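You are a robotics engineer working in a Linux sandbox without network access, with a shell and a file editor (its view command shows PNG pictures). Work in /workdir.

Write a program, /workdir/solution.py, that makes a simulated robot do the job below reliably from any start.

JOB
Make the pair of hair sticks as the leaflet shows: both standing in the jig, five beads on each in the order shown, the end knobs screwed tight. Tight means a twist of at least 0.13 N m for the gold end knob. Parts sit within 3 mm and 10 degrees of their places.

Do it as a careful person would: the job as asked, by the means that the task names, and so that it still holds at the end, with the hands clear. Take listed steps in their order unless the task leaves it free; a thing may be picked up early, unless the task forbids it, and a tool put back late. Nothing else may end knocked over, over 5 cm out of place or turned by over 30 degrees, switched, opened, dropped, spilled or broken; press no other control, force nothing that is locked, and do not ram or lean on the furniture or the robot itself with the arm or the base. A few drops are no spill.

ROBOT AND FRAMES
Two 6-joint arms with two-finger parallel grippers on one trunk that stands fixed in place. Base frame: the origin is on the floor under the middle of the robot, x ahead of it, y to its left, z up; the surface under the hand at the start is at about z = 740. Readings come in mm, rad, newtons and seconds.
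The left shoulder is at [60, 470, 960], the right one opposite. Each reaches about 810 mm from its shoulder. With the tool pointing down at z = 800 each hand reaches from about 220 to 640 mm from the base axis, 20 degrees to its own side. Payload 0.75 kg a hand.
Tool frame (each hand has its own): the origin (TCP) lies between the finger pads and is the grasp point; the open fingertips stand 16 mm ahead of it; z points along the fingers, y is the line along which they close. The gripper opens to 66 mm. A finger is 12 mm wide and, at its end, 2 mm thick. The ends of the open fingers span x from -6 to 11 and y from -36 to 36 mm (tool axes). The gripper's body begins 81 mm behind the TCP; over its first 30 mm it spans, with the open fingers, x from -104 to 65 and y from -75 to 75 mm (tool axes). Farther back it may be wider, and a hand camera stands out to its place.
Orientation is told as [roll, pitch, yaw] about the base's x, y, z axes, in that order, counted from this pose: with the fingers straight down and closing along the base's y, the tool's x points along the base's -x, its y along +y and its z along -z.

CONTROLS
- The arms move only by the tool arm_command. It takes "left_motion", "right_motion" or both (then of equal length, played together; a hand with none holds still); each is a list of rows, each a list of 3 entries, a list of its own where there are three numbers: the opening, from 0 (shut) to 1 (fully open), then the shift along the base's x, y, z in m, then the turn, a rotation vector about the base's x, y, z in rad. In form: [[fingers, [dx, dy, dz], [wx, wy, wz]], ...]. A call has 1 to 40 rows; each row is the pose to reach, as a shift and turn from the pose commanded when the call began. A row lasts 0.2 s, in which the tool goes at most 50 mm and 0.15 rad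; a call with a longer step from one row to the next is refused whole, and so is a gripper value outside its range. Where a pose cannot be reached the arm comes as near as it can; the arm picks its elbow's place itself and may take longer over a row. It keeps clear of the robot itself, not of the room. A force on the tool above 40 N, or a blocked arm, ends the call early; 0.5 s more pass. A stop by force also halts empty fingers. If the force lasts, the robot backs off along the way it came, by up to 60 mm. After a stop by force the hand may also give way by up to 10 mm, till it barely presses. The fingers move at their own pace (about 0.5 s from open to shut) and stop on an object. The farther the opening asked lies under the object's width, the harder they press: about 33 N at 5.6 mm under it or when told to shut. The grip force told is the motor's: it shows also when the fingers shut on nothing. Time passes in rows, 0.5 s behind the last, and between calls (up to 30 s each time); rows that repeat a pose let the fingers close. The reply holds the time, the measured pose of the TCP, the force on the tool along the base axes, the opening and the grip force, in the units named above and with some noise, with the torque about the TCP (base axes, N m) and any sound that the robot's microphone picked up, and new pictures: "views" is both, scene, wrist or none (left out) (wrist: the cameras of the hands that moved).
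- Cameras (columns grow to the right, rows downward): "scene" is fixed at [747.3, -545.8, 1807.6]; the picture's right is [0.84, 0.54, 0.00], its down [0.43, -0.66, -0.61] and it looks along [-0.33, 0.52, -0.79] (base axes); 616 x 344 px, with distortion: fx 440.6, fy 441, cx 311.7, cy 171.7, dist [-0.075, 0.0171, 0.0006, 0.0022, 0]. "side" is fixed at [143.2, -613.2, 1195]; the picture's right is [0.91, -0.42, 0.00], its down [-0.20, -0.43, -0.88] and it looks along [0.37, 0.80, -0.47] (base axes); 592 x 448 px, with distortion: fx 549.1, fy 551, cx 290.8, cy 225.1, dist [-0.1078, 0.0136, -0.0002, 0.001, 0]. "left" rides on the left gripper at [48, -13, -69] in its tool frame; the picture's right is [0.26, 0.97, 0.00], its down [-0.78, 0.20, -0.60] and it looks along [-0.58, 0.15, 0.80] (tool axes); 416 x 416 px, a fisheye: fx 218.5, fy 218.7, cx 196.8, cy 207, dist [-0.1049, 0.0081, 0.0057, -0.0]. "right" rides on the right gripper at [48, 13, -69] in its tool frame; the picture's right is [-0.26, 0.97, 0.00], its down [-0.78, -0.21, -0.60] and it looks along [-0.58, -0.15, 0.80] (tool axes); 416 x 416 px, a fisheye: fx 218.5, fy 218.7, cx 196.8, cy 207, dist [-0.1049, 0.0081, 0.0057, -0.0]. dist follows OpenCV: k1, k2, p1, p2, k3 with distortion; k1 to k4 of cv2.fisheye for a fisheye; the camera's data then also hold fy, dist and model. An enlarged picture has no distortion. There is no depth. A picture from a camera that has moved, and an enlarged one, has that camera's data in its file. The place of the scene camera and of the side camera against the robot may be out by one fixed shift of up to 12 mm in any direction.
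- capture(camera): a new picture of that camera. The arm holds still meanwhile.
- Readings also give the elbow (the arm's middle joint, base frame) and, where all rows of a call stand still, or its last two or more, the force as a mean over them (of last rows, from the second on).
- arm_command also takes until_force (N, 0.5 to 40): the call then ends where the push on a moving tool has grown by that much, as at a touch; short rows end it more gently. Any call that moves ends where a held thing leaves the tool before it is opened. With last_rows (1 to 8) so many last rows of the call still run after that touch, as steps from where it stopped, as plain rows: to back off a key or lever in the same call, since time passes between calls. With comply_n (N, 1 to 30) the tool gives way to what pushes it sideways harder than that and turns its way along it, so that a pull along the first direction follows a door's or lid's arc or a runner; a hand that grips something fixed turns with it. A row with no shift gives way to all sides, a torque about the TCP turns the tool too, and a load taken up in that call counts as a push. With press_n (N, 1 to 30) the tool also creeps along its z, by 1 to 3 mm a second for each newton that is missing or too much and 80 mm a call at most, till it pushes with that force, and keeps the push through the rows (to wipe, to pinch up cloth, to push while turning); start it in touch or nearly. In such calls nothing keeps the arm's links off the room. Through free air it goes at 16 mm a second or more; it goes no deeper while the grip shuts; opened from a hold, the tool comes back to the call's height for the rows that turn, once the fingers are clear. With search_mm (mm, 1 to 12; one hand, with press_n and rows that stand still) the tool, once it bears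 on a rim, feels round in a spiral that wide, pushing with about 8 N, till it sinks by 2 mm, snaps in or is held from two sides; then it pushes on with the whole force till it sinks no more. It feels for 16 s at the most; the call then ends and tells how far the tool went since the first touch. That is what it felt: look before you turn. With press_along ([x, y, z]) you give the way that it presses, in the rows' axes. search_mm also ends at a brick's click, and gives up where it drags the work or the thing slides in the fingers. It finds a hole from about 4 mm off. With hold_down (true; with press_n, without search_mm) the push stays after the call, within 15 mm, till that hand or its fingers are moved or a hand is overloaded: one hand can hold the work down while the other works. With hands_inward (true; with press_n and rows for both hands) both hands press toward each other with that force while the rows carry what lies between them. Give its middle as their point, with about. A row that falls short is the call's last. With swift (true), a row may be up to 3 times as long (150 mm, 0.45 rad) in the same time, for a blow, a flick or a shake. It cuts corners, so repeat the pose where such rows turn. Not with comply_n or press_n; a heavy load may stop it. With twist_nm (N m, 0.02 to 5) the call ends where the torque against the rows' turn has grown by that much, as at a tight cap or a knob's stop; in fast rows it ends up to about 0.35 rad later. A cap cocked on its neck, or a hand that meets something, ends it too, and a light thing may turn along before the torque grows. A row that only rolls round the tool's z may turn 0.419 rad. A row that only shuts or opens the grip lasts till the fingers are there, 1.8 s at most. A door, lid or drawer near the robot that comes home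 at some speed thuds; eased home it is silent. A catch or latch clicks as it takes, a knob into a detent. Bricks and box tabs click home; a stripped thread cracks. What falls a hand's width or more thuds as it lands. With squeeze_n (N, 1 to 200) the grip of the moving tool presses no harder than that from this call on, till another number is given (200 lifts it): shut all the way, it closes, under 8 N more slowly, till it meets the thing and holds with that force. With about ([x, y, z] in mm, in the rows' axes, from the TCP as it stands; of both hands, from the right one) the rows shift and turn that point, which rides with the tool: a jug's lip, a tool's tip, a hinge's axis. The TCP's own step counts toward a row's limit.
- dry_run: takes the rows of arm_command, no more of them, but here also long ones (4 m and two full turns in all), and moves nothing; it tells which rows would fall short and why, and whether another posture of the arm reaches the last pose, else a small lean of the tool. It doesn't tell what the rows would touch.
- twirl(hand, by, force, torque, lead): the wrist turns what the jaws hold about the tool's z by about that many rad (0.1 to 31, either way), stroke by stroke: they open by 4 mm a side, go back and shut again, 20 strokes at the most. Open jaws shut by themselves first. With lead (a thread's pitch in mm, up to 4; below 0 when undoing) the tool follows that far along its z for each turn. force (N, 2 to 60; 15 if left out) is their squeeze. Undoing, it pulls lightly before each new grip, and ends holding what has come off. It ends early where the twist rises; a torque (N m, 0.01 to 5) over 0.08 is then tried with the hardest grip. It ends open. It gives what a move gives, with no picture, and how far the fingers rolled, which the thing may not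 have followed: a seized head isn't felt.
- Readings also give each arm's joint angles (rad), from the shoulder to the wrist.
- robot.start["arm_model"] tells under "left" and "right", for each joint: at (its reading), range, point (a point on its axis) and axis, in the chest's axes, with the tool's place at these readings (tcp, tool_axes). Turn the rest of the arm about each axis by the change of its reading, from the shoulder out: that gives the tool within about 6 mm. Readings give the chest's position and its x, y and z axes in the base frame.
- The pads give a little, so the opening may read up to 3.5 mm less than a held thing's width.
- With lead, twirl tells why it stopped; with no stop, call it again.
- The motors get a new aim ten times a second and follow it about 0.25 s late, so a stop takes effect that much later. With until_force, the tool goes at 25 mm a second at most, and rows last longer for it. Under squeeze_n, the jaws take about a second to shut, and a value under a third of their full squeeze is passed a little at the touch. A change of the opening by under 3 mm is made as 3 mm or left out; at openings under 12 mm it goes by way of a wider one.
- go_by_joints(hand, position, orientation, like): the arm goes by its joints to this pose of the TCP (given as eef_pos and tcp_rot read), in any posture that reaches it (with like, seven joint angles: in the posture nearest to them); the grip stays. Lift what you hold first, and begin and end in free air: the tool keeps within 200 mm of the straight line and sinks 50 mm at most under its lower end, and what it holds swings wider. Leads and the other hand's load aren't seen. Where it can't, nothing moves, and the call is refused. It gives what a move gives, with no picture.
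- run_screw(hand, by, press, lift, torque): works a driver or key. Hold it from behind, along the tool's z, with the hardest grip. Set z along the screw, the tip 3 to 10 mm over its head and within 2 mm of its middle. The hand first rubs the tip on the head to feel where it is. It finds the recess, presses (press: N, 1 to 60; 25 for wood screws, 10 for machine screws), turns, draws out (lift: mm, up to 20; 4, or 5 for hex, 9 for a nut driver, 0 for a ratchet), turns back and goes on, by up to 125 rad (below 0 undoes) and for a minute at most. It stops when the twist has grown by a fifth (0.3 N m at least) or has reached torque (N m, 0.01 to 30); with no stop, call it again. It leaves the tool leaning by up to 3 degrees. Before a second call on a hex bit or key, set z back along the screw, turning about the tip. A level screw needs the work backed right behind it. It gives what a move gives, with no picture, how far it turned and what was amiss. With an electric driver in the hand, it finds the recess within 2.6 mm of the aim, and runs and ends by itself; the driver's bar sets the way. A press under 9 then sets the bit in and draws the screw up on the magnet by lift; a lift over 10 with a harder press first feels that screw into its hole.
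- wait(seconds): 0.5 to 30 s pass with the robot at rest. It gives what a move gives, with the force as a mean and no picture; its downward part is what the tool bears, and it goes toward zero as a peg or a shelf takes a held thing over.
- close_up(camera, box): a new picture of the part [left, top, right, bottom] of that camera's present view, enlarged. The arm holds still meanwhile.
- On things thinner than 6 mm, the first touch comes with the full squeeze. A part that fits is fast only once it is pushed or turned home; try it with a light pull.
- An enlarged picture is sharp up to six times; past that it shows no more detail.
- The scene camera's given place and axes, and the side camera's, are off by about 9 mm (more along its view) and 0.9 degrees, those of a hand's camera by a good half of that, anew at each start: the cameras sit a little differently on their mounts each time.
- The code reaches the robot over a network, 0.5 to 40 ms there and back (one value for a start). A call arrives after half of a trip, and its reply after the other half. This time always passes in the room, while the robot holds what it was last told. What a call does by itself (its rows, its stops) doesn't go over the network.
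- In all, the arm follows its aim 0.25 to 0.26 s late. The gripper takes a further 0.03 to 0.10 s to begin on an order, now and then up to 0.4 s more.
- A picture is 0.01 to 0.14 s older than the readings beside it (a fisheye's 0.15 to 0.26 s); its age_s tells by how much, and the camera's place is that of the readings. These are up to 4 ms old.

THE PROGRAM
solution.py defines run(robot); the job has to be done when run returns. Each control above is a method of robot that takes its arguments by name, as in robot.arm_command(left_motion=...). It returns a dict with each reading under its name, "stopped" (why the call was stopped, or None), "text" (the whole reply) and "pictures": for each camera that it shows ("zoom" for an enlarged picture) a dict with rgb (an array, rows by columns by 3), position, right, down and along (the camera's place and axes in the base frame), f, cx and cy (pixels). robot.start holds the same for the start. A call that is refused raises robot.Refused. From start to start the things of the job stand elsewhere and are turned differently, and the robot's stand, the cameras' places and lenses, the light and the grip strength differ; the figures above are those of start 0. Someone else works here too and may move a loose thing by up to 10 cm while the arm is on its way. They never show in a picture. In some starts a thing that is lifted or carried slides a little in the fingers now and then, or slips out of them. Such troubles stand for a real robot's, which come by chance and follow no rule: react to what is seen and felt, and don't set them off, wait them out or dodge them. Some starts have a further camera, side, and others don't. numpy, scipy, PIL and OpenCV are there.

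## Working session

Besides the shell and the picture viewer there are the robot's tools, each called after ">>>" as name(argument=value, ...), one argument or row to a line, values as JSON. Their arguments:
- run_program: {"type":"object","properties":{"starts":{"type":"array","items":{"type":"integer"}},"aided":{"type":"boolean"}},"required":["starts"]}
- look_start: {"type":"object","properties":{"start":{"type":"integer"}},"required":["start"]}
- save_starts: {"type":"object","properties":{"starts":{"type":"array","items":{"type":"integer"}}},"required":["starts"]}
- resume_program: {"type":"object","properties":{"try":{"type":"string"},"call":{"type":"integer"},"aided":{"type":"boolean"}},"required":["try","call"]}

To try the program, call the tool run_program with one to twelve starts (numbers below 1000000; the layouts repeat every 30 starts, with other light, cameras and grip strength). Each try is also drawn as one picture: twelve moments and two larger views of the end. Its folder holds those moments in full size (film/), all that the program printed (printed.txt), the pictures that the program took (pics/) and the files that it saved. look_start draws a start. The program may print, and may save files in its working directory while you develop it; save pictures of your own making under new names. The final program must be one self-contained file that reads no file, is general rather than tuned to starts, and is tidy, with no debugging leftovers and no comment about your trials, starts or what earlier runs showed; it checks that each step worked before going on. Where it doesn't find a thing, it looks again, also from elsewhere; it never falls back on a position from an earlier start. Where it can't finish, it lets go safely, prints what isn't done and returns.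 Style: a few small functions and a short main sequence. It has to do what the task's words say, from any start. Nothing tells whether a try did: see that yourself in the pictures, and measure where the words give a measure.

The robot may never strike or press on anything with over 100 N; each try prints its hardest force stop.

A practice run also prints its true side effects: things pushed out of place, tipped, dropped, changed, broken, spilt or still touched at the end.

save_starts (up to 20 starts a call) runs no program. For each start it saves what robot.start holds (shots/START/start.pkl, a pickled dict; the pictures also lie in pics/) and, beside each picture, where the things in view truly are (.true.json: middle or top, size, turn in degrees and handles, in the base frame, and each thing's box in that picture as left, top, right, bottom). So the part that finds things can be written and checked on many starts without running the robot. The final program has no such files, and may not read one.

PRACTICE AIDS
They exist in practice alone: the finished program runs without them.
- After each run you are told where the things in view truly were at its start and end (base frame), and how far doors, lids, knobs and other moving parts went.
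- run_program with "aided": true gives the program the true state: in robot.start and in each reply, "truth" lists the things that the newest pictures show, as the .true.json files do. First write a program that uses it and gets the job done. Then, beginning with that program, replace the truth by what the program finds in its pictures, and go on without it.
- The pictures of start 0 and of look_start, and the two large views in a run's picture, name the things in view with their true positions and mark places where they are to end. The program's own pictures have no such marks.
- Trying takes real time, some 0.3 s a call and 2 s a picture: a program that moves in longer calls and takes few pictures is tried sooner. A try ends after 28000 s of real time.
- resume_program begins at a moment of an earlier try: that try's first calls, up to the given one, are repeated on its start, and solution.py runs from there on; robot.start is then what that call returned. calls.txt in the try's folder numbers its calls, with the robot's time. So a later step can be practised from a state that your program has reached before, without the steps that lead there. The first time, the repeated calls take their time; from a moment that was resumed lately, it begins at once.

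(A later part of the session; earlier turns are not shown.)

```bash
cd /workdir; sed -n 480,950p dev/job.py
```

```text
    say('slot', slot, slot - bench.slots[pin])
    held = take_stick(bench)

    def point_at(rise):
        return carrying(held, slot + (rise - POINT) * Z, held[1].T)

    shift_by(arm, 130 * Z, step=20.0)
    arm.travel(point_at(40)[0] - 70 * X, point_at(40)[1], bench.obstacles)
    for rise in (30, 10):
        arm.move(point_at(rise))
        held = stick_in_hand(arm, held)
    position, rotation = point_at(0)
    over = ease_in(arm, position, rotation, 10.0)
    arm.move((over - 68 * Z, rotation), step=4.0, learn=0.0)
    say('down', arm.position - over, arm.force)
    let_go(arm)
    shift_by(arm, 20 * Z - 45 * X)
    shift_by(arm, 60 * Z - 15 * X, step=20.0)
    if not stick_is_in(bench, pin):
        raise Trouble("the stick does not stand in its slot")


def stick_is_in(bench, pin):
    tip = bench.tip(pin)
    view = look_down_on(bench, pin, tip)
    (place, _), share = fit_outline(view, [part - PIN_TIP * Z for part in STICK], (tip, UPRIGHT), 6.0, 6.0,
                                    within=14.0, tries=12)
    note('in', view, STICK, (place - PIN_TIP * Z, UPRIGHT), share)
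    say('in slot', place - tip, round(share, 2))
    return share > 0.6 and length(place - tip) < 6.5


# ---------------------------------------------------------------- beads

def lean_of(rotation):
    return float(np.arcsin(-rotation[2, 0]))


def grasp_of(kind, pose, rotation):
    """The tool's pose that grips a bead or knob by its waist, with the fingertips just off the ground."""
    lean, across = lean_of(rotation), 4 * np.sin(lean_of(rotation))
    rise = kind.waist * pose[1][2, 2] + rise_of(kind, pose[1])
    ahead = FINGERTIP - (rise - 1.8 - 6 * abs(np.sin(lean)) + across * np.sin(lean)) / np.cos(lean)
    return along(pose, kind.waist) - rotation @ (across, 0, ahead), rotation


def best_attitude(arm, poses, opening, obstacles):
    """Of some poses of the tool, the first that leaves the most room; None if none is reached with room enough."""
    best, most = None, 2.0
    for position, rotation in poses:
        postures = [arm.posture(position + rise * Z, rotation, play=6.0) for rise in (0, HOVER)]
        if all(joints is not None for joints in postures):
            room = min(10.0, *(arm.clearance(joints, opening, obstacles) for joints in postures))
            if room > most + 1:
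                best, most = rotation, room
            if most >= 9:
                break
    return best


def attitudes(arm, place, leans):
    return [attitude(arm.heading_to(place) + arm.slant + swing * side, lean)
            for swing in np.arange(0, 2.8, 0.3) for lean in leans for side in (1, -1)]


def plan_grasp(arm, kind, pose, rotations, obstacles):
    return best_attitude(arm, [grasp_of(kind, pose, rotation) for rotation in rotations], kind.width + 14, obstacles)


def plan_hover(bench, kind, place, obstacles):
    for arm in bench.arms_for(place):
        rotation = plan_grasp(arm, kind, (place + 8 * Z, UPRIGHT), attitudes(arm, place, LEANS), obstacles)
        if rotation is not None:
            return arm, rotation
    raise Trouble(f"there is no room over the {kind.name}")


def part_in_hand(arm, kind, held):
    """Looks how a bead or knob sits between the fingers; a picture tells only half of how far off it is."""
    check_grip(arm, kind.width, kind.name)
    guess = in_base(arm, held)
    view = arm.look_closely(guess[0], 18)
    (place, axes), share = fit_outline(view, kind.body, guess, 4.0, 1.5, 0.05, marks=kind.hole)
    note('held', view, kind.body, (place, axes), share)
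    if share < 0.5:
        raise Trouble(f"the {kind.name} has shifted in the {arm.side} hand")
    ray = unit(place - view.origin)
    place = place + 0.5 * ray * ((guess[0] - place) @ ray)
    say('held', held[0], in_tool(arm, (place, axes))[0], axes[:, 2], round(share, 2), arm.width)
    return in_tool(arm, (place, axes))


def take_part(bench, arm, kind, pose, rotation, obstacles):
    """Grips a bead or knob and lifts it; returns its pose in the tool."""
    planned, pose = pose[1][:, 2], inspect(bench, arm, kind, pose, rotation, obstacles)
    if max(planned @ pose[1][:, 2] * way for way in ways_up(kind)) < np.cos(0.35):
        raise Trouble(f"the {kind.name} does not lie as it did")
    arm.move((grasp_of(kind, pose, rotation)[0] + 14 * Z, rotation), step=8.0)
    view = arm.look_closely(pose[0], 18)
    pose, share = fit_outline(view, kind.body, pose, 4.0, 3.0, tint=tint_of(kind.hue), marks=kind.hole)
    note('near', view, kind.body, pose, share)
    say('near', pose[0], round(share, 2))
    if share < 0.5:
        raise Trouble(f"the {kind.name} is no longer where it was")
    arm.approach(*grasp_of(kind, pose, rotation), within=0.9)
    held = in_tool(arm, pose)
    say('at', arm.position - grasp_of(kind, pose, rotation)[0], held[0])
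    pinch(arm, kind.width, kind.name, HOVER)
    held = held[0] * (1, 0, 1), held[1]
    part_in_hand(arm, kind, held)
    return held


def bare_places(bench):
    """Places by the jig where the table is bare and both arms reach, those with most room round them first."""
    middle = np.r_[bench.jig[:2], TABLE] - (120, 20, 0)
    plan = plan_of(look_at(bench, bench.left, middle), TABLE)
    wood = np.median(plan[np.linalg.norm(MAP[..., :2] - middle[:2], axis=-1) < 60], axis=0)
    other = np.float32(np.linalg.norm((mean_around(plan, 4.0) - wood) * (0.4, 1, 1), axis=-1) > 0.13)

    def room(place):
        return min(place[0] - NEAR_EDGE, *(length((place - slot)[:2]) - 45 for slot in bench.slots), 85)

    places = [place for place in MAP[::8, ::8][mean_around(other, 40.0)[::8, ::8] < 0.002] + TABLE * Z
              if room(place) > 30 and place[0] < bench.jig[0] + 20
              and all(arm.reaches(place, attitude(arm.heading_to(place), 0.6)) for arm in bench.arms_for(place))]
    return sorted(places, key=lambda place: length(place - middle) - 4 * room(place))[:120]


def moves(arm, kind, pose):
    """Ways to move a bead or knob: the attitudes to take it in, and the turn that rights it as far as can be."""
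    if tilt_of(pose) < 0.15:
        yield from ((attitudes(arm, pose[0], [lean]), UPRIGHT) for lean in LEANS)
        return
    tops = [pose[1][:, 2] * way for way in ways_up(kind)]
    for residue in (0.0, 0.3):
        for top, way, lean in itertools.product(tops, (-1, 1), (0.3, 0.0, 0.5, -0.3, 0.75, -0.6)):
            swing = way * max(0.0, np.arccos(top[2]) - residue)
            if -0.62 < lean + swing < 0.76:
                rotation = attitude(heading_of(way * top), lean)
                yield [rotation], turn(-rotation[:, 1] * swing)
    yield [attitude(heading_of(way * tops[0]), lean) for lean in (0.0, 0.3, -0.3) for way in (1, -1)], UPRIGHT


def plan_move(bench, kind, pose, obstacles, places, leans):
    """An arm, its attitude for taking a bead or knob, and where and how it sets it down for the left hand."""
    for arm in bench.arms_for(pose[0]):
        for rotations, righting in moves(arm, kind, pose):
            taking = plan_grasp(arm, kind, pose, rotations, obstacles)
            for place in places if taking is not None else ():
                goal = place + kind.height / 2 * Z, UPRIGHT
                settings = attitudes(arm, place, [lean_of(righting @ taking)])
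                if abs((righting @ pose[1])[2, 2]) < 0.5:
                    settings.sort(key=lambda setting: (setting @ taking.T @ pose[1][:, 2]) @ (place - arm.shoulder))
                setting = plan_grasp(arm, kind, goal, settings, obstacles)
                if setting is not None and plan_grasp(
                        bench.left, kind, goal, attitudes(bench.left, place, leans), obstacles) is not None:
                    return arm, taking, setting, place
    raise Trouble(f"there is no room to move the {kind.name}")


def bring(bench, kind, pose, obstacles, places, leans):
    """Stands a bead or knob where the left hand can take it at one of these leans; returns its pose there."""
    arm, taking, setting, place = plan_move(bench, kind, pose, obstacles, places, leans)
    held = take_part(bench, arm, kind, pose, taking, obstacles)
    middle = place + rise_of(kind, setting @ held[1]) * Z
    arm.travel(*carrying(held, middle + HOVER * Z, setting), obstacles)
    check_grip(arm, kind.width, kind.name)
    set_down(arm, *carrying(held, middle, setting))
    return identify(arm, kind, middle)


def fetch(bench, kind, near, leans):
    """Gets a bead or knob upright into the left hand, at one of these leans; returns its pose in the tool."""
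    places = bare_places(bench)
    pose, obstacles = find_part(bench, kind, bench.last_seen.get(kind.name, near))
    for _ in range(4):
        rotation = plan_grasp(bench.left, kind, pose, attitudes(bench.left, pose[0], leans), obstacles)
        if rotation is not None and tilt_of(pose) < 0.15:
            return take_part(bench, bench.left, kind, pose, rotation, obstacles)
        pose = bring(bench, kind, pose, obstacles, places, leans)
    raise Trouble(f"the {kind.name} will not stand where the left hand can take it")


def line_up(bench, kind, held, pin):
    """Brings a held bead or knob over a pin, and measures anew where that is."""
    arm, tip, sights = bench.left, bench.tip(pin), []
    rotation = turn(Z * wrapped(arm.heading_to(tip) - heading_of(arm.rotation[:, 1]) + np.pi / 2)) @ arm.rotation
    over = carrying(held, tip + (kind.height / 2 + 22) * Z, rotation)[0]
    arm.travel(over + 22 * rotation[:, 1] + 12 * Z, rotation, bench.obstacles)
    for sideways in (-22, 0, -12, 12, 30, -30, 0):
        with suppress(Trouble):
            sights.append(sight_stick(arm, (tip - PIN_TIP * Z, UPRIGHT), PIN_TIP))
        for three in itertools.combinations(sights, 3):
            with suppress(Trouble):
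                bench.slots[pin] += triangulate(three, 0.006) - tip
                say('tip', bench.tip(pin), bench.tip(pin) - tip, len(sights), [round(length(np.cross(bench.tip(pin) - v.origin, v.rays(p))), 2) for v, p in sights])
                return rotation
        arm.move((over + sideways * rotation[:, 1], rotation), step=10.0)
    raise Trouble("the tip of the pin is not to be made out")


def on_tip(kind, held, tip, rotation):
    """The tool's pose that stands a held bead or knob upright on the tip of a pin."""
    return carrying(held, tip + kind.height / 2 * Z, aligning(rotation @ held[1][:, 2], Z) @ rotation)


def bead_place(bench, pin, index):
    stack = sum(bead.height for bead in BEADS[:index]) + BEADS[index].height / 2
    return bench.tip(pin) + (COLLAR_TOP - PIN_TIP + stack) * Z


def thread_bead(bench, pin, index):
    arm, kind = bench.left, BEADS[index]
    held = fetch(bench, kind, bench.jig - (40, 240, 0), leans_over(arm, bench.tip(pin)))
    rotation = line_up(bench, kind, held, pin)
    position, rotation = on_tip(kind, part_in_hand(arm, kind, held), bench.tip(pin), rotation)
    over = ease_in(arm, position, rotation, 11.0)
    way = bench.tip(pin)[2] + kind.height / 2 - bead_place(bench, pin, index)[2]
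    arm.move((over - min(way - 2, 45) * Z, rotation), step=5.0, learn=0.0)
    say('down', arm.position - over, arm.force, arm.width)
    let_go(arm)
    arm.move((over + 25 * Z, rotation), step=8.0, learn=0.0)
    if not bead_is_on(bench, pin, index):
        raise Trouble(f"the {kind.name} is not on its pin")


def stands_at(bench, pin, kind, place):
    """Whether a bead or knob of this kind is seen uppermost at a place on a pin."""
    view = look_down_on(bench, pin, place)
    pose, share = fit_outline(view, kind.body, (place, UPRIGHT), 4.0, np.array([1.0, 1.0, 3.0]), marks=kind.hole, tries=6)
    colour = colour_at(view, place, kind.width / 2)
    note('on ' + kind.name, view, kind.body, pose, share)
    say('on pin', pose[0] - place, round(share, 2), colour)
    return share > 0.35 and length(pose[0] - place) < 5 and has_hue(colour, kind.hue, 0.4)


def bead_is_on(bench, pin, index):
    return stands_at(bench, pin, BEADS[index], bead_place(bench, pin, index))


# ---------------------------------------------------------------- knobs

def swung(pose, centre, angle, rise=0.0):
    """A pose of the tool, turned about the upright line through a centre and raised."""
    return centre + turn(Z * angle) @ (pose[0] - centre) + rise * Z, turn(Z * angle) @ pose[1]


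def swing(arm, pose, centre, angle, pace=0.115, learn=0.0, **options):
    """Leads the tool round the upright line through a centre, till it is that far round from the pose."""
    start = turn_between(pose[1], arm.rotation)[2]
    angles = np.linspace(start, angle, int(abs(angle - start) / pace) + 2)[1:]
    arm.move(*(swung(pose, centre, step) for step in angles), learn=learn, **options)


def knob_over_bead(arm, held):
    """How much higher a knob between the fingers stands over the last bead than when it is screwed home."""
    kind, knob = BEADS[-1], in_base(arm, part_in_hand(arm, KNOB, held))[0]
    place = knob - (KNOB_HOME + PIN_TIP - COLLAR_TOP - sum(bead.height for bead in BEADS) + kind.height / 2) * Z
    view = arm.look_closely(place - 6 * Z, 22)
    pose, share = fit_outline(view, kind.body, (place - 6 * Z, UPRIGHT), 11.0, np.array([0.5, 0.5, 6.0]),
                              tint=tint_of(kind.hue), tries=3)
    note('under', view, kind.body, pose, share)
    say('gap', place - pose[0], round(share, 2))
    return place[2] - pose[0][2] if share > 0.3 else np.inf


def watch(bench, tip):
    """Stands the right hand where its camera sees the tip of a pin past the left hand's fingers."""
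    arm = bench.right
    for lean, distance in ((0.55, 215), (0.65, 250), (0.75, 300)):
        rotation = attitude(bench.left.heading_to(tip) + 2.1 - arm.slant / 8, lean)
        position = tip + distance * rotation @ unit(arm.mount[0])
        if arm.posture(position, rotation, play=3.0) is not None:
            break
    arm.opening = FULL_OPENING
    arm.travel(position, rotation, bench.obstacles)


def knob_in_hand(bench, held, tip):
    """How a knob sits in the left hand, from where the cameras of both hands see it against the tip of a pin."""
    (place, axes), sights = in_base(bench.left, part_in_hand(bench.left, KNOB, held)), []
    for arm, reach, tint in ((bench.left, 2.0, None), (bench.right, 9.0, tint_of(GOLD))):
        view, pixel = sight_stick(arm, (tip - PIN_TIP * Z, UPRIGHT), PIN_TIP, reach)
        error = view.origin + view.rays(pixel) * length(tip - view.origin) - tip
        view = arm.look_closely(place + error, 18)
        (seen, _), share = fit_outline(view, KNOB.body, (place + error, axes), 4.0, 3.0, tint=tint, tries=3)
        note('knob', view, KNOB.body, (seen, axes), share)
        if share < 0.3:
            raise Trouble(f"the {arm.side} camera does not see the end knob over its pin")
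        sights.append((view, view.project(seen)))
        view.origin = view.origin - error
    say('stereo', triangulate(sights) - place, error, round(share, 2))
    return in_tool(bench.left, (triangulate(sights), axes))


def set_on_tip(arm, position, axes):
    """Presses a knob on a pin, well centred: a pin that is jerked aside throws its beads about."""
    for _ in range(6):
        arm.approach(position + 4 * Z, axes, within=0.5)
        arm.dip(max(1.0, arm.position[2] - position[2] - 1.2))
        say('poised', arm.position - position)
        if length((arm.position - position)[:2]) < 0.7:
            break
    arm.dip(max(1.0, arm.position[2] - position[2] + 4.5))
    say('press', arm.position - position)


def start_knob(bench, pin):
    """Sets a knob on a pin and gives it a first turn; it has caught when a light pull lifts the stick too."""
    arm = bench.left
    held = fetch(bench, KNOB, bench.jig + (70, 220, 0), leans_over(arm, bench.tip(pin), 0.8))
    bench.thread_left = RUN_DOWN
    for _ in range(4):
        rotation, tip = line_up(bench, KNOB, held, pin), bench.tip(pin)
        watch(bench, tip)
        held = knob_in_hand(bench, held, tip)
        position, axes = on_tip(KNOB, held, tip, rotation)
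        set_on_tip(arm, position, axes)
        pressing = position - 4.5 * Z, axes
        swing(arm, pressing, tip, -0.8)
        arm.move(swung(pressing, tip, -0.8, 16.0), step=3.0, learn=0.0)
        if knob_over_bead(arm, held) < 7.5:
            arm.move(swung(pressing, tip, -0.8, 1.5), step=3.0, learn=0.0)
            let_go(arm)
            return shift_by(arm, 35 * Z)
        arm.move(swung(pressing, tip, 0.0, 25.0))
    raise Trouble("the end knob does not catch on the thread")


def knob_is_on(bench, pin):
    return stands_at(bench, pin, KNOB, bench.tip(pin) + (KNOB_LOOSE + KNOB_HOME) / 2 * Z)


def plan_strokes(bench, pin):
    """A grip on a knob that stands on its pin, and how far the hand can swing either way from there."""
    arm, tip = bench.left, bench.tip(pin)
    rotation = attitude(arm.heading_to(tip), leans_over(arm, tip, 0.8)[0])
    grip = grasp_of(KNOB, (tip + (KNOB_HOME + 1.5) * Z, UPRIGHT), rotation)
    others = bench.obstacles[np.linalg.norm(bench.obstacles[:, :2] - tip[:2], axis=1) > 20]
    for reach in np.arange(1.4, 0.3, -0.1):
        poses = [swung(grip, tip, angle, 5.0) for angle in np.linspace(-reach, reach, 9)]
        postures = [arm.posture(*pose, play=3.0) for pose in poses]
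        if (reach < 0.85 or arm.reaches(*poses[0], 28.0)) and all(
                joints is not None and arm.clearance(joints, 32.0, others) > 10 for joints in postures):
            return grip, reach
    raise Trouble("there is no room to turn the end knob")


def grip_knob(arm, grip, tip, angle):
    swing(arm, grip, tip, angle, learn=0.4)
    miss = arm.position - swung(grip, tip, angle)[0]
    if length(miss) > 2:
        arm.approach(*swung(grip, tip, angle))
    say('grip', miss, arm.position - swung(grip, tip, angle)[0])
    arm.grip(0)
    check_grip(arm, KNOB.width, KNOB.name)


def stroke(arm, grip, tip, reach, twist, pace=0.115):
    """Turns a knob clockwise by twice the reach at most; tells whether the twist stopped the hand."""
    grip_knob(arm, grip, tip, reach)
    swing(arm, grip, tip, -reach, pace, twist_nm=twist)
    stopped, end = "torque" in str(arm.reply["stopped"]), turn_between(grip[1], arm.rotation)[2]
    say('stroke', twist, round(reach, 2), round(end, 2), arm.reply['left_ft_torque'][2], stopped, arm.width, arm.position - swung(grip, tip, end)[0])
    let_go(arm)
    return stopped


def run_down(bench, grip, tip, reach):
    """Turns a knob to its seat. The last strokes are short, as a seated knob rolls out of fingers that turn on."""
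    while bench.thread_left > -12:
        size = float(np.clip(bench.thread_left / 2, SHORT, reach))
        bench.thread_left -= 2 * size
        if stroke(bench.left, grip, tip, size, SEATING) and stroke(bench.left, grip, tip, SHORT, SEATING):
            break
    bench.thread_left = 0.0


def tighten_knob(bench, pin):
    """Screws a knob home and tight, and leaves its stick upright."""
    arm, tip, rises = bench.left, bench.tip(pin), []
    grip, reach = plan_strokes(bench, pin)
    arm.opening = 30.0
    arm.travel(grip[0] + 35 * Z, grip[1], bench.obstacles)
    arm.approach(*grip)
    run_down(bench, grip, tip, reach)
    felt = [stroke(arm, grip, tip, SHORT, TIGHT) for _ in range(4)]
    for way in (1, -1):
        grip_knob(arm, grip, tip, way * min(reach, 0.8))
        rises.append(knob_over_bead(arm, ((tip + KNOB_HOME * Z - grip[0]) @ grip[1], grip[1].T)))
        let_go(arm)
    shift_by(arm, 35 * Z)
    if min(rises) > 1.5:
        raise Trouble("the end knob is not screwed home")
    if not any(felt):
        print("The fingers slipped on the seated end knob before they felt the full twist.")


def screw_on_knob(bench, pin):
    if bench.thread_left is None or not knob_is_on(bench, pin):
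        start_knob(bench, pin)
        say('knob is on', knob_is_on(bench, pin))
    tighten_knob(bench, pin)
    say('knob is on', knob_is_on(bench, pin))
    bench.thread_left = None


# ---------------------------------------------------------------- the job

def calibrate(bench):
    bench.park(bench.right)
    for arm in (bench.left, bench.right):
        say('matches', fit_offsets(arm, survey(arm)), arm.offsets * 1000)
        arm.move(stations(arm)[0])


def recover(bench):
    """Draws the hands away from the sticks, and puts back whatever they still hold."""
    for arm in (bench.left, bench.right):
        if arm.taken_at is None and arm.opening == 0:
            let_go(arm)
        if any(length((arm.position - slot)[:2]) < 25 and arm.position[2] < JIG_TOP + 150 for slot in bench.slots):
            shift_by(arm, (JIG_TOP + 160 - arm.position[2]) * Z)
        if arm.taken_at is not None and arm.width > 4:
            position, rotation, lift = arm.taken_at
            arm.travel(position + lift * Z, rotation, bench.obstacles)
            set_down(arm, position, rotation)
        elif arm.taken_at is not None:
            let_go(arm)


def emptied_at_jig(bench):
    arm = bench.left
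    return (arm.taken_at is None or arm.width < 4) and any(
        length((arm.position - slot)[:2]) < 75 and arm.position[2] < JIG_TOP + 190 for slot in bench.slots)


def attempt(bench, step, is_done, *details):
    """Does a step; where it goes wrong, looks how things stand and begins it afresh."""
    for bench.setbacks, slant in enumerate(SLANTS):
        bench.left.slant = bench.right.slant = slant
        try:
            maybe_done = bench.setbacks and is_done and emptied_at_jig(bench)
            recover(bench)
            if not (maybe_done and is_done(bench, *details)):
                step(bench, *details)
            bench.last_seen.clear()
            return True
        except (Trouble, bench.left.robot.Refused, ValueError, cv2.error) as trouble:
            oops()
            print(f"Trying again: {trouble}.")
    return False


def steps():
    """The steps in the leaflet's order: (what it is, how to do it, how to see that it is done, details)."""
    pins = list(enumerate(("right", "left")))
    yield "calibrating the arms", calibrate, None
    yield "finding the jig", find_jig, None
    for pin, side in pins:
        yield f"standing the {side} stick in the jig", insert_stick, stick_is_in, pin
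    for (index, kind), (pin, side) in itertools.product(enumerate(BEADS), pins):
        yield f"threading the {side} {kind.name}", thread_bead, bead_is_on, pin, index
    for pin, side in pins:
        yield f"screwing on the {side} end knob", screw_on_knob, None, pin


def clear_hands(bench):
    for arm in (bench.left, bench.right):
        bench.park(arm)
```

```bash
cd /workdir; cat dev/vision.py; cat dev/dbg.py; cat dev/w.py; cat dev/e35.py
```

```text
# ---------------------------------------------------------------- outlines

def lathe(profile, sides=36):
    """Points on a body of revolution about z, from its (height, radius) pairs."""
    return np.array([radius * level(angle) + height * Z for height, radius in profile
                     for angle in np.arange(sides) * 2 * np.pi / sides])


def slab(profile):
    """The corners of a body with oblong sections along z, from its (height, thickness, width) triples."""
    return np.array([(x * thickness / 2, y * width / 2, height)
                     for height, thickness, width in profile for x in (-1, 1) for y in (-1, 1)])


def outline(view, parts):
    """Points on the outline of some convex parts, and its outward normals in the picture."""
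    facing = aligning(Z, sum(unit(part - view.origin).mean(0) for part in parts))

    def flat(points):
        local = (points - view.origin) @ facing
        return np.float32(local[:, :2] / local[:, 2:] * view.focal[0])

    hulls = [cv2.convexHull(flat(part), returnPoints=False)[:, 0] for part in parts]
    rings = [part[np.r_[hull, hull[0]]] for part, hull in zip(parts, hulls)]
    points, normals = [], []
    for ring in rings:
        run = np.r_[0, np.cumsum(np.linalg.norm(np.diff(unit(ring - view.origin), axis=0), axis=1))] * view.focal[0]
        rim, next_to = (np.column_stack([np.interp(np.arange(0.5, run[-1], 3.0) - back, run, ring[:, k])
                                         for k in range(3)]) for back in (0.0, 0.3))
        free = view.shows(rim, 4)
        for other in rings:
            if other is not ring:
                contour = flat(other)
                free[free] = [cv2.pointPolygonTest(contour, p, True) < -1 for p in flat(rim[free]).tolist()]
        points.append(rim[free])
        normals.append(unit(view.project(rim[free]) - view.project(next_to[free])) @ [[0, -1], [1, 0]])
    return np.vstack(points), np.vstack(normals)


def colours(rgb):
    """The logarithms of brightness, of red to green and of blue to green."""
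    red, green, blue = np.moveaxis(np.log(np.float32(rgb) + 20), -1, 0)
    return np.stack([(red + green + blue) / 3, red - green, blue - green], axis=-1)


def slopes(view, blur):
    """The gradients of a picture's colours against its grain, as an array (row, column, channel, xy)."""
    layers = colours(cv2.GaussianBlur(np.float32(view.rgb), (0, 0), blur))
    grain = 0.005 + 0.5 * np.exp(-layers[..., :1, None])
    return np.stack(np.gradient(layers, axis=(1, 0)), axis=-1) * blur / grain


def edge_strength(across, tint):
    """How much the colour changes outwards: in any way, or by losing the given tint."""
    return np.linalg.norm(across * (0.75, 1, 1), axis=-1) if tint is None else np.maximum(0, -across @ tint)


def likely_shifts(view, pixels, normals, reach, tint):
    """The shifts in pixels, within reach, at which an outline agrees with the picture's edges, the best first."""
    field = slopes(view, 3.0)
    field = field / (np.linalg.norm(field, axis=(2, 3), keepdims=True) + (2.5 if tint is None else 8.0))
    field = np.pad(field, [(reach, reach), (reach, reach), (0, 0), (0, 0)])
    score = sum(edge_strength(field[row:row + 2 * reach + 1:2, column:column + 2 * reach + 1:2] @ normal, tint)
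                ** (2 if tint is None else 1) for (column, row), normal in zip(np.rint(pixels).astype(int), normals))
    return [np.array(at[::-1]) * 2 - reach for at in peaks(score, -1.0, 5)]


def nearest_edges(field, pixels, normals, reach, tint):
    """How far along each normal the clearest edge lies, and how clear it is (0 to 1)."""
    steps = np.arange(-2 * reach, 2 * reach + 0.1, 0.25)
    places = np.float32(pixels[:, None] + steps[:, None] * normals[:, None])
    strength = edge_strength(sum(cv2.remap(field[..., k].copy(), places, None, cv2.INTER_CUBIC)
                                 * normals[:, None, None, k] for k in range(2)), tint)
    edges = strength * (strength >= np.roll(strength, 1, 1)) * (strength >= np.roll(strength, -1, 1))
    edges[:, [0, -1]] = 0
    clear = edges ** 2 / (edges ** 2 + 4)
    best = np.argmax(clear * np.exp(-0.5 * (steps / reach) ** 2), axis=1)
    return np.column_stack([steps[best], clear[np.arange(len(best)), best]])


def fit_outline(view, parts, pose, reach, spread, tilt=0.0, within=np.inf, tint=None, marks=(), tries=1):
    """Fits convex parts to a picture's edges, from a guess at their pose that may be reach mm off.

    spread (mm along x, y, z) and tilt (rad about them) say how firmly the guess is held; only the
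    outline within so many mm of the parts' origin counts. Returns the pose and the share found.
    """
    def placed(values):
        return pose[0] + values[:3] * spread, turn(values[3:] * tilt) @ pose[1]

    def rim(values, group):
        position, axes = placed(values)
        points, normals = outline(view, [position + part @ axes.T for part in group])
        near = np.linalg.norm(points - position, axis=1) < within
        return (points[near] - position) @ axes, view.project(points[near]), normals[near]

    def misses(values, own, pixels, normals, gaps):
        position, axes = placed(values)
        return np.sum((view.project(position + own @ axes.T) - pixels) * normals, axis=1) - gaps

    def drawn(values, edges, weights, soft):
        return least_squares(lambda v: np.r_[weights * soft * np.arctan(misses(v, *edges) / soft) / 3, v], values).x

    def refined(values):
        for search in (max(5.0, 0.8 * scale), max(3.0, 0.4 * scale), 3.0, 2.0):
            rims = [(rim(values, parts), tint)] + [(rim(values, [mark]), None) for mark in marks]
            if min(len(own) for (own, _, _), _ in rims) < 4:
                return pose, 0.0
            gaps, clear = np.vstack([nearest_edges(field, *points[1:], search, shade) for points, shade in rims]).T
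            edges = *map(np.vstack, zip(*(points for points, _ in rims))), gaps
            values = drawn(values, edges, clear, search / 2)
        return placed(values), float(np.mean(clear / (1 + (misses(values, *edges) / (1.3 + 0.1 * scale)) ** 4)))

    field, scale, first = slopes(view, 1.2), view.scale(pose[0]), rim(np.zeros(6), parts)
    if len(first[0]) < 4:
        return pose, 0.0
    return best_fit(refined(drawn(np.zeros(6), (*first, first[2] @ shift), 1.0, 50.0))
                    for shift in likely_shifts(view, *first[1:], int(reach * scale), tint)[:tries])


def best_fit(fits):
    return max(fits, key=lambda fit: fit[1])


# ---------------------------------------------------------------- maps

MAP_STEP = 1.5
MAP = np.stack(np.meshgrid(np.arange(120, 760, MAP_STEP), np.arange(-480, 600, MAP_STEP), [0.0], indexing="ij"),
               axis=-1)[:, :, 0]


def plan_of(view, height):
    """The colours of a picture, redrawn as a map of the plane at that height; dark where it shows nothing."""
    points = MAP + height * Z
    seen = view.shows(points) & (unit(view.origin - points)[..., 2] > 0.55)
    return colours(cv2.remap(view.rgb, np.float32(view.project(points)), None, cv2.INTER_LINEAR) * seen[..., None])


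def mean_around(plan, radius):
    steps = np.arange(-int(radius / MAP_STEP), int(radius / MAP_STEP) + 1) * MAP_STEP
    disc = np.float32(np.hypot(*np.meshgrid(steps, steps)) <= radius)
    return cv2.filter2D(plan, -1, disc / disc.sum())


def shifted(plan, offset):
    """The map as it is at that offset from each place."""
    return np.roll(plan, -np.rint(offset[:2] / MAP_STEP).astype(int), (0, 1))


def peaks(score, least, window=15):
    """The indices of a map's peaks, highest first."""
    tops = np.argwhere((score >= cv2.dilate(score, np.ones((window, window)))) & (score > least))
    return sorted(map(tuple, tops), key=lambda at: -score[at])


def spots(view, height, radius, least=0.08):
    """(place, colour, colour around it) of the patches that differ from their ground on every side, clearest first."""
    plan = plan_of(view, height)
    inside, near = mean_around(plan, 0.75 * radius), mean_around(plan, 0.4 * radius)
    around = np.array([shifted(near, (radius + 7) * level(angle)) for angle in np.arange(12) * np.pi / 6])
    ground = np.median(around, axis=0)
    away = (inside - ground) / (np.linalg.norm(inside - ground, axis=-1, keepdims=True) + 1e-3)
    contrast = mean_around(np.sum((inside - around) * away, axis=-1).min(axis=0), 0.4 * radius)
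    return [(MAP[at] + height * Z, inside[at], ground[at]) for at in peaks(contrast, least)]


def has_hue(colour, hue, leeway):
    """Whether a colour has about this hue; the hue None stands for white or grey."""
    if hue is None:
        return length(colour[1:]) < 0.8 * leeway
    return length(colour[1:]) > 0.2 and unit(colour[1:]) @ level(hue)[:2] > np.cos(leeway)


def colour_at(view, place, radius):
    """The usual colour within the radius of a place."""
    size = max(3, int(1.4 * radius * view.scale(place)))
    patch = cv2.getRectSubPix(view.rgb, (size, size), tuple(view.project(place)))
    return np.median(colours(patch), axis=(0, 1))


def spill(view, parts, colour):
    """The share of a thin band outside some parts' outline that is nearer to their colour than to the ground's."""
    points, normals = outline(view, parts)
    if len(points) == 0:
        return 1.0
    pixels = view.project(points) + np.array([1.0, 7.0])[:, None, None] * view.scale(points[0]) * normals
    band, ground = colours(cv2.remap(view.rgb, np.float32(pixels), None, cv2.INTER_LINEAR, borderMode=cv2.BORDER_REPLICATE))
    to_thing, to_ground = (np.linalg.norm((band - other) * (0.3, 1, 1), axis=1) for other in (colour, np.median(ground, axis=0)))
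    return float(np.mean(to_thing < 1.5 * to_ground))


def tint_of(hue):
    """Weights on the colours that set a thing of this hue off from grey, from wood and from shadows."""
    return None if hue is None else np.r_[0.1, level(hue)[:2]]
import pickle, time
np.set_printoptions(precision=2, suppress=True, linewidth=200)
def truth(r,name): return [np.array(t['centre']) for t in r['truth'] if name in t['name']]
KEEP={}
KF=[]
def keep(name,obj):
    if not KF: KF.append(open('K.pks','wb'))
    KEEP.setdefault(name,[]).append(0); pickle.dump((name,obj),KF[0]); KF[0].flush()
def vd(v): return dict(picture=v.picture,tool=v.tool,mount=(v.to_tool(v.origin),v.tool[1].T@v.axes))
def dv(d): return View(d['picture'],d['tool'],d['mount'])
def dump(): say('cpu',time.process_time())
class FakeRobot:
    def __init__(s,start): s.start=start
def draw(view,parts,pose,im=None,k=2,col=(0,255,0)):
    if im is None: im=cv2.resize(view.rgb,None,fx=k,fy=k,interpolation=cv2.INTER_CUBIC)
    pts,n=outline(view,[pose[0]+p@pose[1].T for p in parts])
    for p in view.project(pts): cv2.circle(im,tuple(int(round(a)) for a in ((p+.5)*k-.5)*16),int(10*k),col,-1,cv2.LINE_AA,4)
    return im
def sheet(ims,cols,size=None,out='/workdir/tmp/m.png'):
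    size=size or 1600//cols
    ims=[cv2.resize(i,(size,size),interpolation=cv2.INTER_AREA) for i in ims]
    ims+=[ims[0]*0]*(-len(ims)%cols)
    cv2.imwrite(out,np.vstack([np.hstack(ims[i:i+cols]) for i in range(0,len(ims),cols)])[...,::-1])
def crop(im,c,h):
    return cv2.getRectSubPix(im,(int(2*h),int(2*h)),(float(c[0]),float(c[1])))
class Rec:
    """counts calls, logs them"""
    def __init__(s,robot,n=0,verbose=False):
        s.r=robot; s.n=n; s.t=0; s.start=robot.start; s.Refused=robot.Refused; s.verbose=verbose; s.log=open('log.txt','w'); s.last=robot.start
    def __getattr__(s,name):
        f=getattr(s.r,name)
        def g(**k):
            s.n+=1; r=f(**k); s.last=r; s.t=r.get('clock',s.t)
            s.log.write(f"--- {s.n} {name} { {a:(len(b) if 'motion' in a else b) for a,b in k.items()} }\n{r.get('text','')}\n"); s.log.flush()
            return r
        return g
import copy
def checkpoint(name,robot,arms,**more):
    st=[{k:v for k,v in a.__dict__.items() if k!='robot'} for a in arms]
    pickle.dump((robot.n,st,more),open(f'ck_{name}.pkl','wb'))
def restore(robot,path):
    n,st,more=pickle.load(open(path,'rb')); robot=Rec(robot,n); arms=[]
    for d in st:
        a=Arm.__new__(Arm); a.__dict__.update(d); a.robot=robot; arms.append(a)
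    return robot,arms,more
def run(robot):
    try: main(robot)
    finally: dump()
def snap(A,name,point=None,radius=25):
    v=A.look() if point is None else A.look_closely(point,radius)
    keep(name,vd(v)); return v
def fixed(robot,cam,name,box=None):
    r=robot.capture(camera=cam) if box is None else robot.close_up(camera=cam,box=box)
    keep(name,list(r['pictures'].values())[0]); return r
def note(name,view,parts,pose,share): keep('notes',(name,vd(view),parts,pose,share)); keep('fits',LASTFIT[0])
SAY=[]
def say(*a):
    if not SAY: SAY.append(open('say.txt','w'))
    _print(*[np.round(x,2) if isinstance(x,(float,np.floating)) else x for x in a],file=SAY[0],flush=True)
import builtins
_print=builtins.print
def loud():
    global print
    def print(*a,**k):
        say('!!',*a,ROB[0].n,len(KEEP.get('notes',[]))); _print(STEP[0],*a,flush=True)
ROB=[None]; STEP=[0]; LASTFIT=[None]
_fit=fit_outline
def fit_outline(view,*a,**k):
    LASTFIT[0]=(a,k); return _fit(view,*a,**k)
def notes_sheet(K,sel,cols=6,size=None):
    ims=[]
    for i in sel:
        name,v,parts,pose,share=K['notes'][i]; v=dv(v)
        try: im=draw(v,parts,pose,k=1)
        except Exception: im=v.rgb.copy()
        cv2.putText(im,f'{i} {name} {share:.2f}',(5,30),0,1,(255,255,0),2); ims.append(im)
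    sheet(ims,cols,size)
def save(name,robot,bench,**more): checkpoint(name,robot,[bench.left,bench.right],slots=bench.slots,**more)
def resume(robot,path):
    robot,(L,R),more=restore(robot,'/workdir/runs/'+path); b=Bench.__new__(Bench); b.left,b.right=L,R; b.slots=more.get('slots',np.zeros((0,3)))
    for a in (L,R):
        if not hasattr(a,'shift'): a.shift=np.zeros(3)
        if not hasattr(a,'taken_at'): a.taken_at=None
        a.slant=0.0
    b.last_seen={}; b.setbacks=0; b.thread_left=None
    return robot,b,more
def work(robot,bench,first=0,last=99):
    ROB[0]=robot; loud()
    for i,(name,*step) in enumerate(steps()):
        if first<=i<last:
            STEP[0]=i; say('===',i,name,robot.t,robot.n,len(KEEP.get('notes',[])))
            if not attempt(bench,*step): print('FAILED',name); return
            save(f'{i}',robot,bench)
    attempt(bench,clear_hands,None); print('END',robot.t)

import traceback,sys
def oops():
    if not isinstance(sys.exc_info()[1],Trouble): traceback.print_exc(file=sys.stdout)
def main(robot):
    robot=Rec(robot); work(robot,Bench(robot))
def main(robot):
    robot,bench,_=resume(robot,'044_start114/ck_6.pkl'); work(robot,bench,7,10)
```

```bash
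cd /workdir; ls runs | tail -20; tail -40 runs/060_start137/say.txt | cut -c1-170
```

```text
055_start95
056_start105
057_start123
058_start114
059_start114
060_start120
060_start124
060_start125
060_start132
060_start134
060_start137
060_start140
060_start145
060_start146
060_start147
060_start148
060_start149
061_start124
062_start137
063_start124
grip [ 1.23 -0.18 -0.68] [ 1.23 -0.18 -0.68]
stroke 0.08 1.4 -1.4 0.04 False 14.7 [-0.82 -0.92 -0.69]
grip [-0.26  0.02  1.29] [-0.26  0.02  1.29]
stroke 0.08 1.4 -1.4 0.07 False 14.9 [-0.69 -0.52  0.92]
grip [-0.94 -0.18 -0.37] [-0.94 -0.18 -0.37]
stroke 0.08 1.4 -1.4 -0.04 False 14.7 [-0.57 -0.9  -0.52]
grip [-0.25  0.01 -0.32] [-0.25  0.01 -0.32]
stroke 0.08 1.4 -1.39 0.01 False 14.7 [-0.73 -1.17 -0.25]
grip [0.38 0.51 0.11] [0.38 0.51 0.11]
stroke 0.08 0.95 -0.95 0.06 False 14.7 [-1.14 -0.53 -0.04]
grip [-0.46  0.32  0.48] [-0.46  0.32  0.48]
stroke 0.08 0.35 -0.34 0.0 False 14.7 [-0.82 -0.81  0.57]
grip [ 0.01  0.02 -1.16] [ 0.01  0.02 -1.16]
stroke 0.08 0.35 -0.35 -0.04 False 14.7 [-0.86 -1.38 -0.55]
grip [ 1.02  0.57 -0.25] [ 1.02  0.57 -0.25]
stroke 0.08 0.35 -0.02 0.07 True 14.7 [ 0.19 -0.23 -0.4 ]
grip [ 0.21 -1.08 -2.69] [ 0.16 -0.01 -0.86]
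stroke 0.08 0.35 -0.34 0.14 False 14.9 [-1.13  0.37 -0.32]
grip [-0.46  1.21 -0.26] [-0.46  1.21 -0.26]
stroke 0.08 0.35 0.23 0.0 True 14.9 [0.43 0.12 0.12]
grip [-1.11  0.83 -3.19] [ 0.3   0.21 -0.11]
stroke 0.08 0.35 0.22 0.01 True 14.9 [-0.4   1.26 -0.2 ]
grip [-0.2  -1.91 -2.98] [ 0.02 -0.15 -1.03]
stroke 0.14 0.35 -0.34 0.15 False 14.9 [-0.94  0.06 -1.  ]
grip [-0.47 -0.77 -0.11] [-0.47 -0.77 -0.11]
stroke 0.14 0.35 -0.35 0.12 False 14.9 [-0.84 -0.52 -0.19]
grip [ 0.4   1.67 -0.42] [ 0.4   1.67 -0.42]
stroke 0.14 0.35 -0.35 0.07 False 14.9 [-0.57 -1.33 -0.23]
grip [0.59 0.41 0.14] [0.59 0.41 0.14]
stroke 0.14 0.35 0.19 0.0 True 14.9 [0.22 0.28 0.11]
grip [-0.1  -1.64 -2.43] [-0.17  0.38 -0.1 ]
held [ 0.89 -0.   11.95] [ 1.62  0.8  11.65] [ 0.02 -0.05  1.  ] 0.76 14.9
gap [ 0.26 -0.35 -0.51] 0.63
grip [-0.93  0.76 -1.5 ] [-0.93  0.76 -1.5 ]
held [ 0.89 -0.   11.95] [-0.1   0.49 11.  ] [-0.08 -0.05  1.  ] 0.7 14.7
gap [ 0.19 -0.07 -0.62] 0.54
on pin [-0.4   1.27 -0.77] 0.8 [ 4.47  0.24 -0.81]
knob is on True
!! END 3011.4 1351 213
cpu 184.51
```

```bash
cd /workdir; for r in 061_start124 062_start137; do echo $r; grep -v "^grip" runs/$r/say.txt | cut -c1-130 | head -50; done; cat dev/e36.py; cat dev/e37.py
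```

```text
061_start124
lean 0.3
### drop 0 0.35 0.12
stroke 0.14 0.35 -0.34 0.14 False 14.9 [-0.97 -1.36 -0.55]
stroke 0.14 0.35 -0.34 0.11 False 14.9 [-1.14 -0.78  0.79]
stroke 0.14 0.35 -0.34 0.17 False 14.9 [-1.03 -0.71 -0.96]
stroke 0.17 0.35 -0.34 0.17 False 14.9 [-1.61 -0.63  0.5 ]
stroke 0.17 0.35 -0.34 0.15 False 14.9 [-1.61 -0.86  0.18]
stroke 0.2 0.35 -0.34 0.12 False 14.9 [-1.6  -1.46 -0.57]
### drop 0 0.2 0.04
stroke 0.14 0.2 -0.19 0.18 False 14.7 [-1.46 -1.82 -0.15]
stroke 0.14 0.2 -0.17 0.14 True 14.7 [-0.89 -1.92  0.96]
stroke 0.14 0.2 -0.19 0.19 False 14.7 [-0.66 -2.05  0.77]
stroke 0.17 0.2 -0.19 0.23 False 14.7 [-0.85 -1.89  0.67]
stroke 0.17 0.2 -0.19 0.11 False 14.7 [-0.32 -2.66  0.36]
stroke 0.2 0.2 -0.19 0.15 False 14.7 [-0.54 -0.23  0.99]
### drop 2.5 0.35 0.12
stroke 0.14 0.35 -0.07 0.09 True 14.7 [-0.58  0.3   1.19]
stroke 0.14 0.35 -0.19 0.05 True 14.9 [ 0.86 -2.7  -0.79]
stroke 0.14 0.35 -0.16 0.08 True 14.7 [-1.67 -0.12 -0.34]
stroke 0.17 0.35 -0.3 0.06 True 14.9 [-1.14  0.05 -1.86]
stroke 0.17 0.35 -0.34 0.11 False 14.9 [ 0.39 -1.95  0.83]
stroke 0.2 0.35 -0.34 0.16 False 15.0 [-0.95 -0.91  0.43]
### drop 2.5 0.2 0.04
stroke 0.14 0.2 -0.19 0.16 False 14.7 [-0.83 -0.81  1.14]
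stroke 0.14 0.2 -0.18 0.14 True 14.7 [-0.85 -0.9   1.24]
stroke 0.14 0.2 -0.2 0.19 False 14.7 [-0.22 -0.99  1.15]
stroke 0.17 0.2 -0.19 0.16 False 14.7 [-0.1  -0.45  0.  ]
stroke 0.17 0.2 -0.19 0.13 False 14.7 [-0.51 -0.93  1.97]
stroke 0.2 0.2 -0.19 0.14 False 14.7 [-0.27 -0.84  0.77]
cpu 5.05
062_start137
lean 0.3
### drop 0 0.35 0.12
stroke 0.14 0.35 -0.34 0.05 False 14.2 [ 0.19  1.28 -1.36]
stroke 0.14 0.35 0.05 -0.01 False 0.0 [-5.17 -1.64 -1.68]
stroke 0.14 0.35 -0.2 0.02 False 0.0 [ 1.27  4.93 -3.4 ]
stroke 0.17 0.35 -0.34 0.09 False 14.7 [0.4  1.3  0.28]
stroke 0.17 0.35 -0.34 0.14 False 14.7 [0.8  0.07 0.15]
stroke 0.2 0.35 -0.34 0.06 False 14.2 [0.12 0.87 0.1 ]
### drop 0 0.2 0.04
stroke 0.14 0.2 -0.11 -0.02 False 0.0 [-0.28  4.02  0.85]
stroke 0.14 0.2 -0.19 0.16 False 14.7 [0.18 0.64 0.46]
stroke 0.14 0.2 -0.13 0.05 True 14.7 [0.73 2.   1.03]
stroke 0.17 0.2 -0.19 0.14 False 14.7 [0.81 0.16 1.43]
stroke 0.17 0.2 -0.19 0.14 False 14.7 [0.26 0.1  1.3 ]
stroke 0.2 0.2 -0.19 0.1 False 14.2 [-0.67  1.13 -0.02]
### drop 2.5 0.35 0.12
stroke 0.14 0.35 -0.35 0.06 False 14.2 [ 0.96  1.27 -1.13]
stroke 0.14 0.35 -0.34 0.01 False 0.0 [ 4.44  7.03 -0.91]
stroke 0.14 0.35 -0.32 0.02 False 0.0 [-0.14  4.14 -1.34]
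stroke 0.17 0.35 -0.34 0.07 False 14.9 [1.73 1.03 0.82]
stroke 0.17 0.35 -0.34 0.15 False 15.0 [ 1.54  0.71 -0.42]
stroke 0.2 0.35 -0.35 0.04 False 14.2 [ 1.13  0.95 -0.3 ]
### drop 2.5 0.2 0.04
stroke 0.14 0.2 -0.2 0.07 False 12.2 [1.05 2.63 0.29]
stroke 0.14 0.2 -0.19 0.12 False 14.4 [-0.17  1.98  0.51]
stroke 0.14 0.2 -0.19 0.14 False 14.6 [0.01 1.85 0.45]
stroke 0.17 0.2 -0.19 0.13 False 14.7 [0.69 2.03 0.25]
stroke 0.17 0.2 -0.19 0.17 False 14.7 [0.81 1.79 0.88]
stroke 0.2 0.2 -0.19 0.16 False 14.7 [ 0.03  2.57 -0.12]
cpu 4.85
CK={'124':('060_start124/ck_15.pkl',1),'137':('060_start137/ck_15.pkl',0)}[open('/workdir/tmp/which').read().strip()]
def main(robot):
    robot,bench,_=resume(robot,CK[0]); ROB[0]=robot
    arm=bench.left; pin=CK[1]; tip=bench.tip(pin)
    grip0,reach=plan_strokes(bench,pin); arm.opening=30.
    say('lean',lean_of(grip0[1]))
    arm.travel(grip0[0]+35*Z,grip0[1],bench.obstacles); arm.approach(*grip0)
    for drop in (0,2.5):
        grip=grip0[0]-drop*Z,grip0[1]; arm.approach(*grip)
        for size,pace in ((0.35,0.115),(0.2,0.04)):
            say('### drop',drop,size,pace)
            for tw in (0.135,0.135,0.135,0.17,0.17,0.2):
                stroke(arm,grip,tip,size,tw,pace)
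def push(arm,name,depth,stop=3.0):
    p0=arm.position.copy(); aim=arm.aim; out=[]
    for d in np.arange(2,depth+1,2.):
        try: arm.send([(aim[0]-d*Z,aim[1])]*3)
        except Trouble as t: say(t); break
        f=arm.reply.get('left_mean force',arm.force)
        out.append('%.0f:%.1f/%.0f'%(d,arm.position[2]-p0[2],f[2]))
        if p0[2]-arm.position[2]>stop: break
    say(name,arm.width,arm.reply['left_grasp_force'],' '.join(out))
def main(robot):
    robot,bench,_=resume(robot,'060_start124/ck_15.pkl'); ROB[0]=robot
    arm=bench.left; tip=bench.tip(1)
    grip,reach=plan_strokes(bench,1); arm.opening=30.
    arm.travel(grip[0]+35*Z,grip[1],bench.obstacles)
    for k in range(2):
        arm.approach(*grip); push(arm,'free',14,5)
        arm.approach(*grip); arm.grip(0); push(arm,'tips',34); 
        arm.aim=arm.aim_for(arm.joints,np.zeros(6)); arm.send([arm.aim]*3); let_go(arm)
    shift_by(arm,45*Z)
    rot=attitude(0,1.25)
    for depth in (0,7):
        g=(tip+(KNOB_HOME+1.5)*Z-rot@(2,0,depth),rot)
        arm.opening=34.; arm.travel(g[0]+35*Z,g[1],bench.obstacles)
        arm.approach(*g); push(arm,'free',14,4)
        arm.approach(*g); snap(arm,'side'); arm.grip(0); snap(arm,'side'); push(arm,'pads %d'%depth,34,2.5)
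        arm.aim=arm.aim_for(arm.joints,np.zeros(6)); arm.send([arm.aim]*3); let_go(arm)
        arm.approach(*g)
        for tw in (0.135,0.2,0.3,0.4): stroke(arm,g,tip,0.2,tw,0.04)
        shift_by(arm,45*Z)
```

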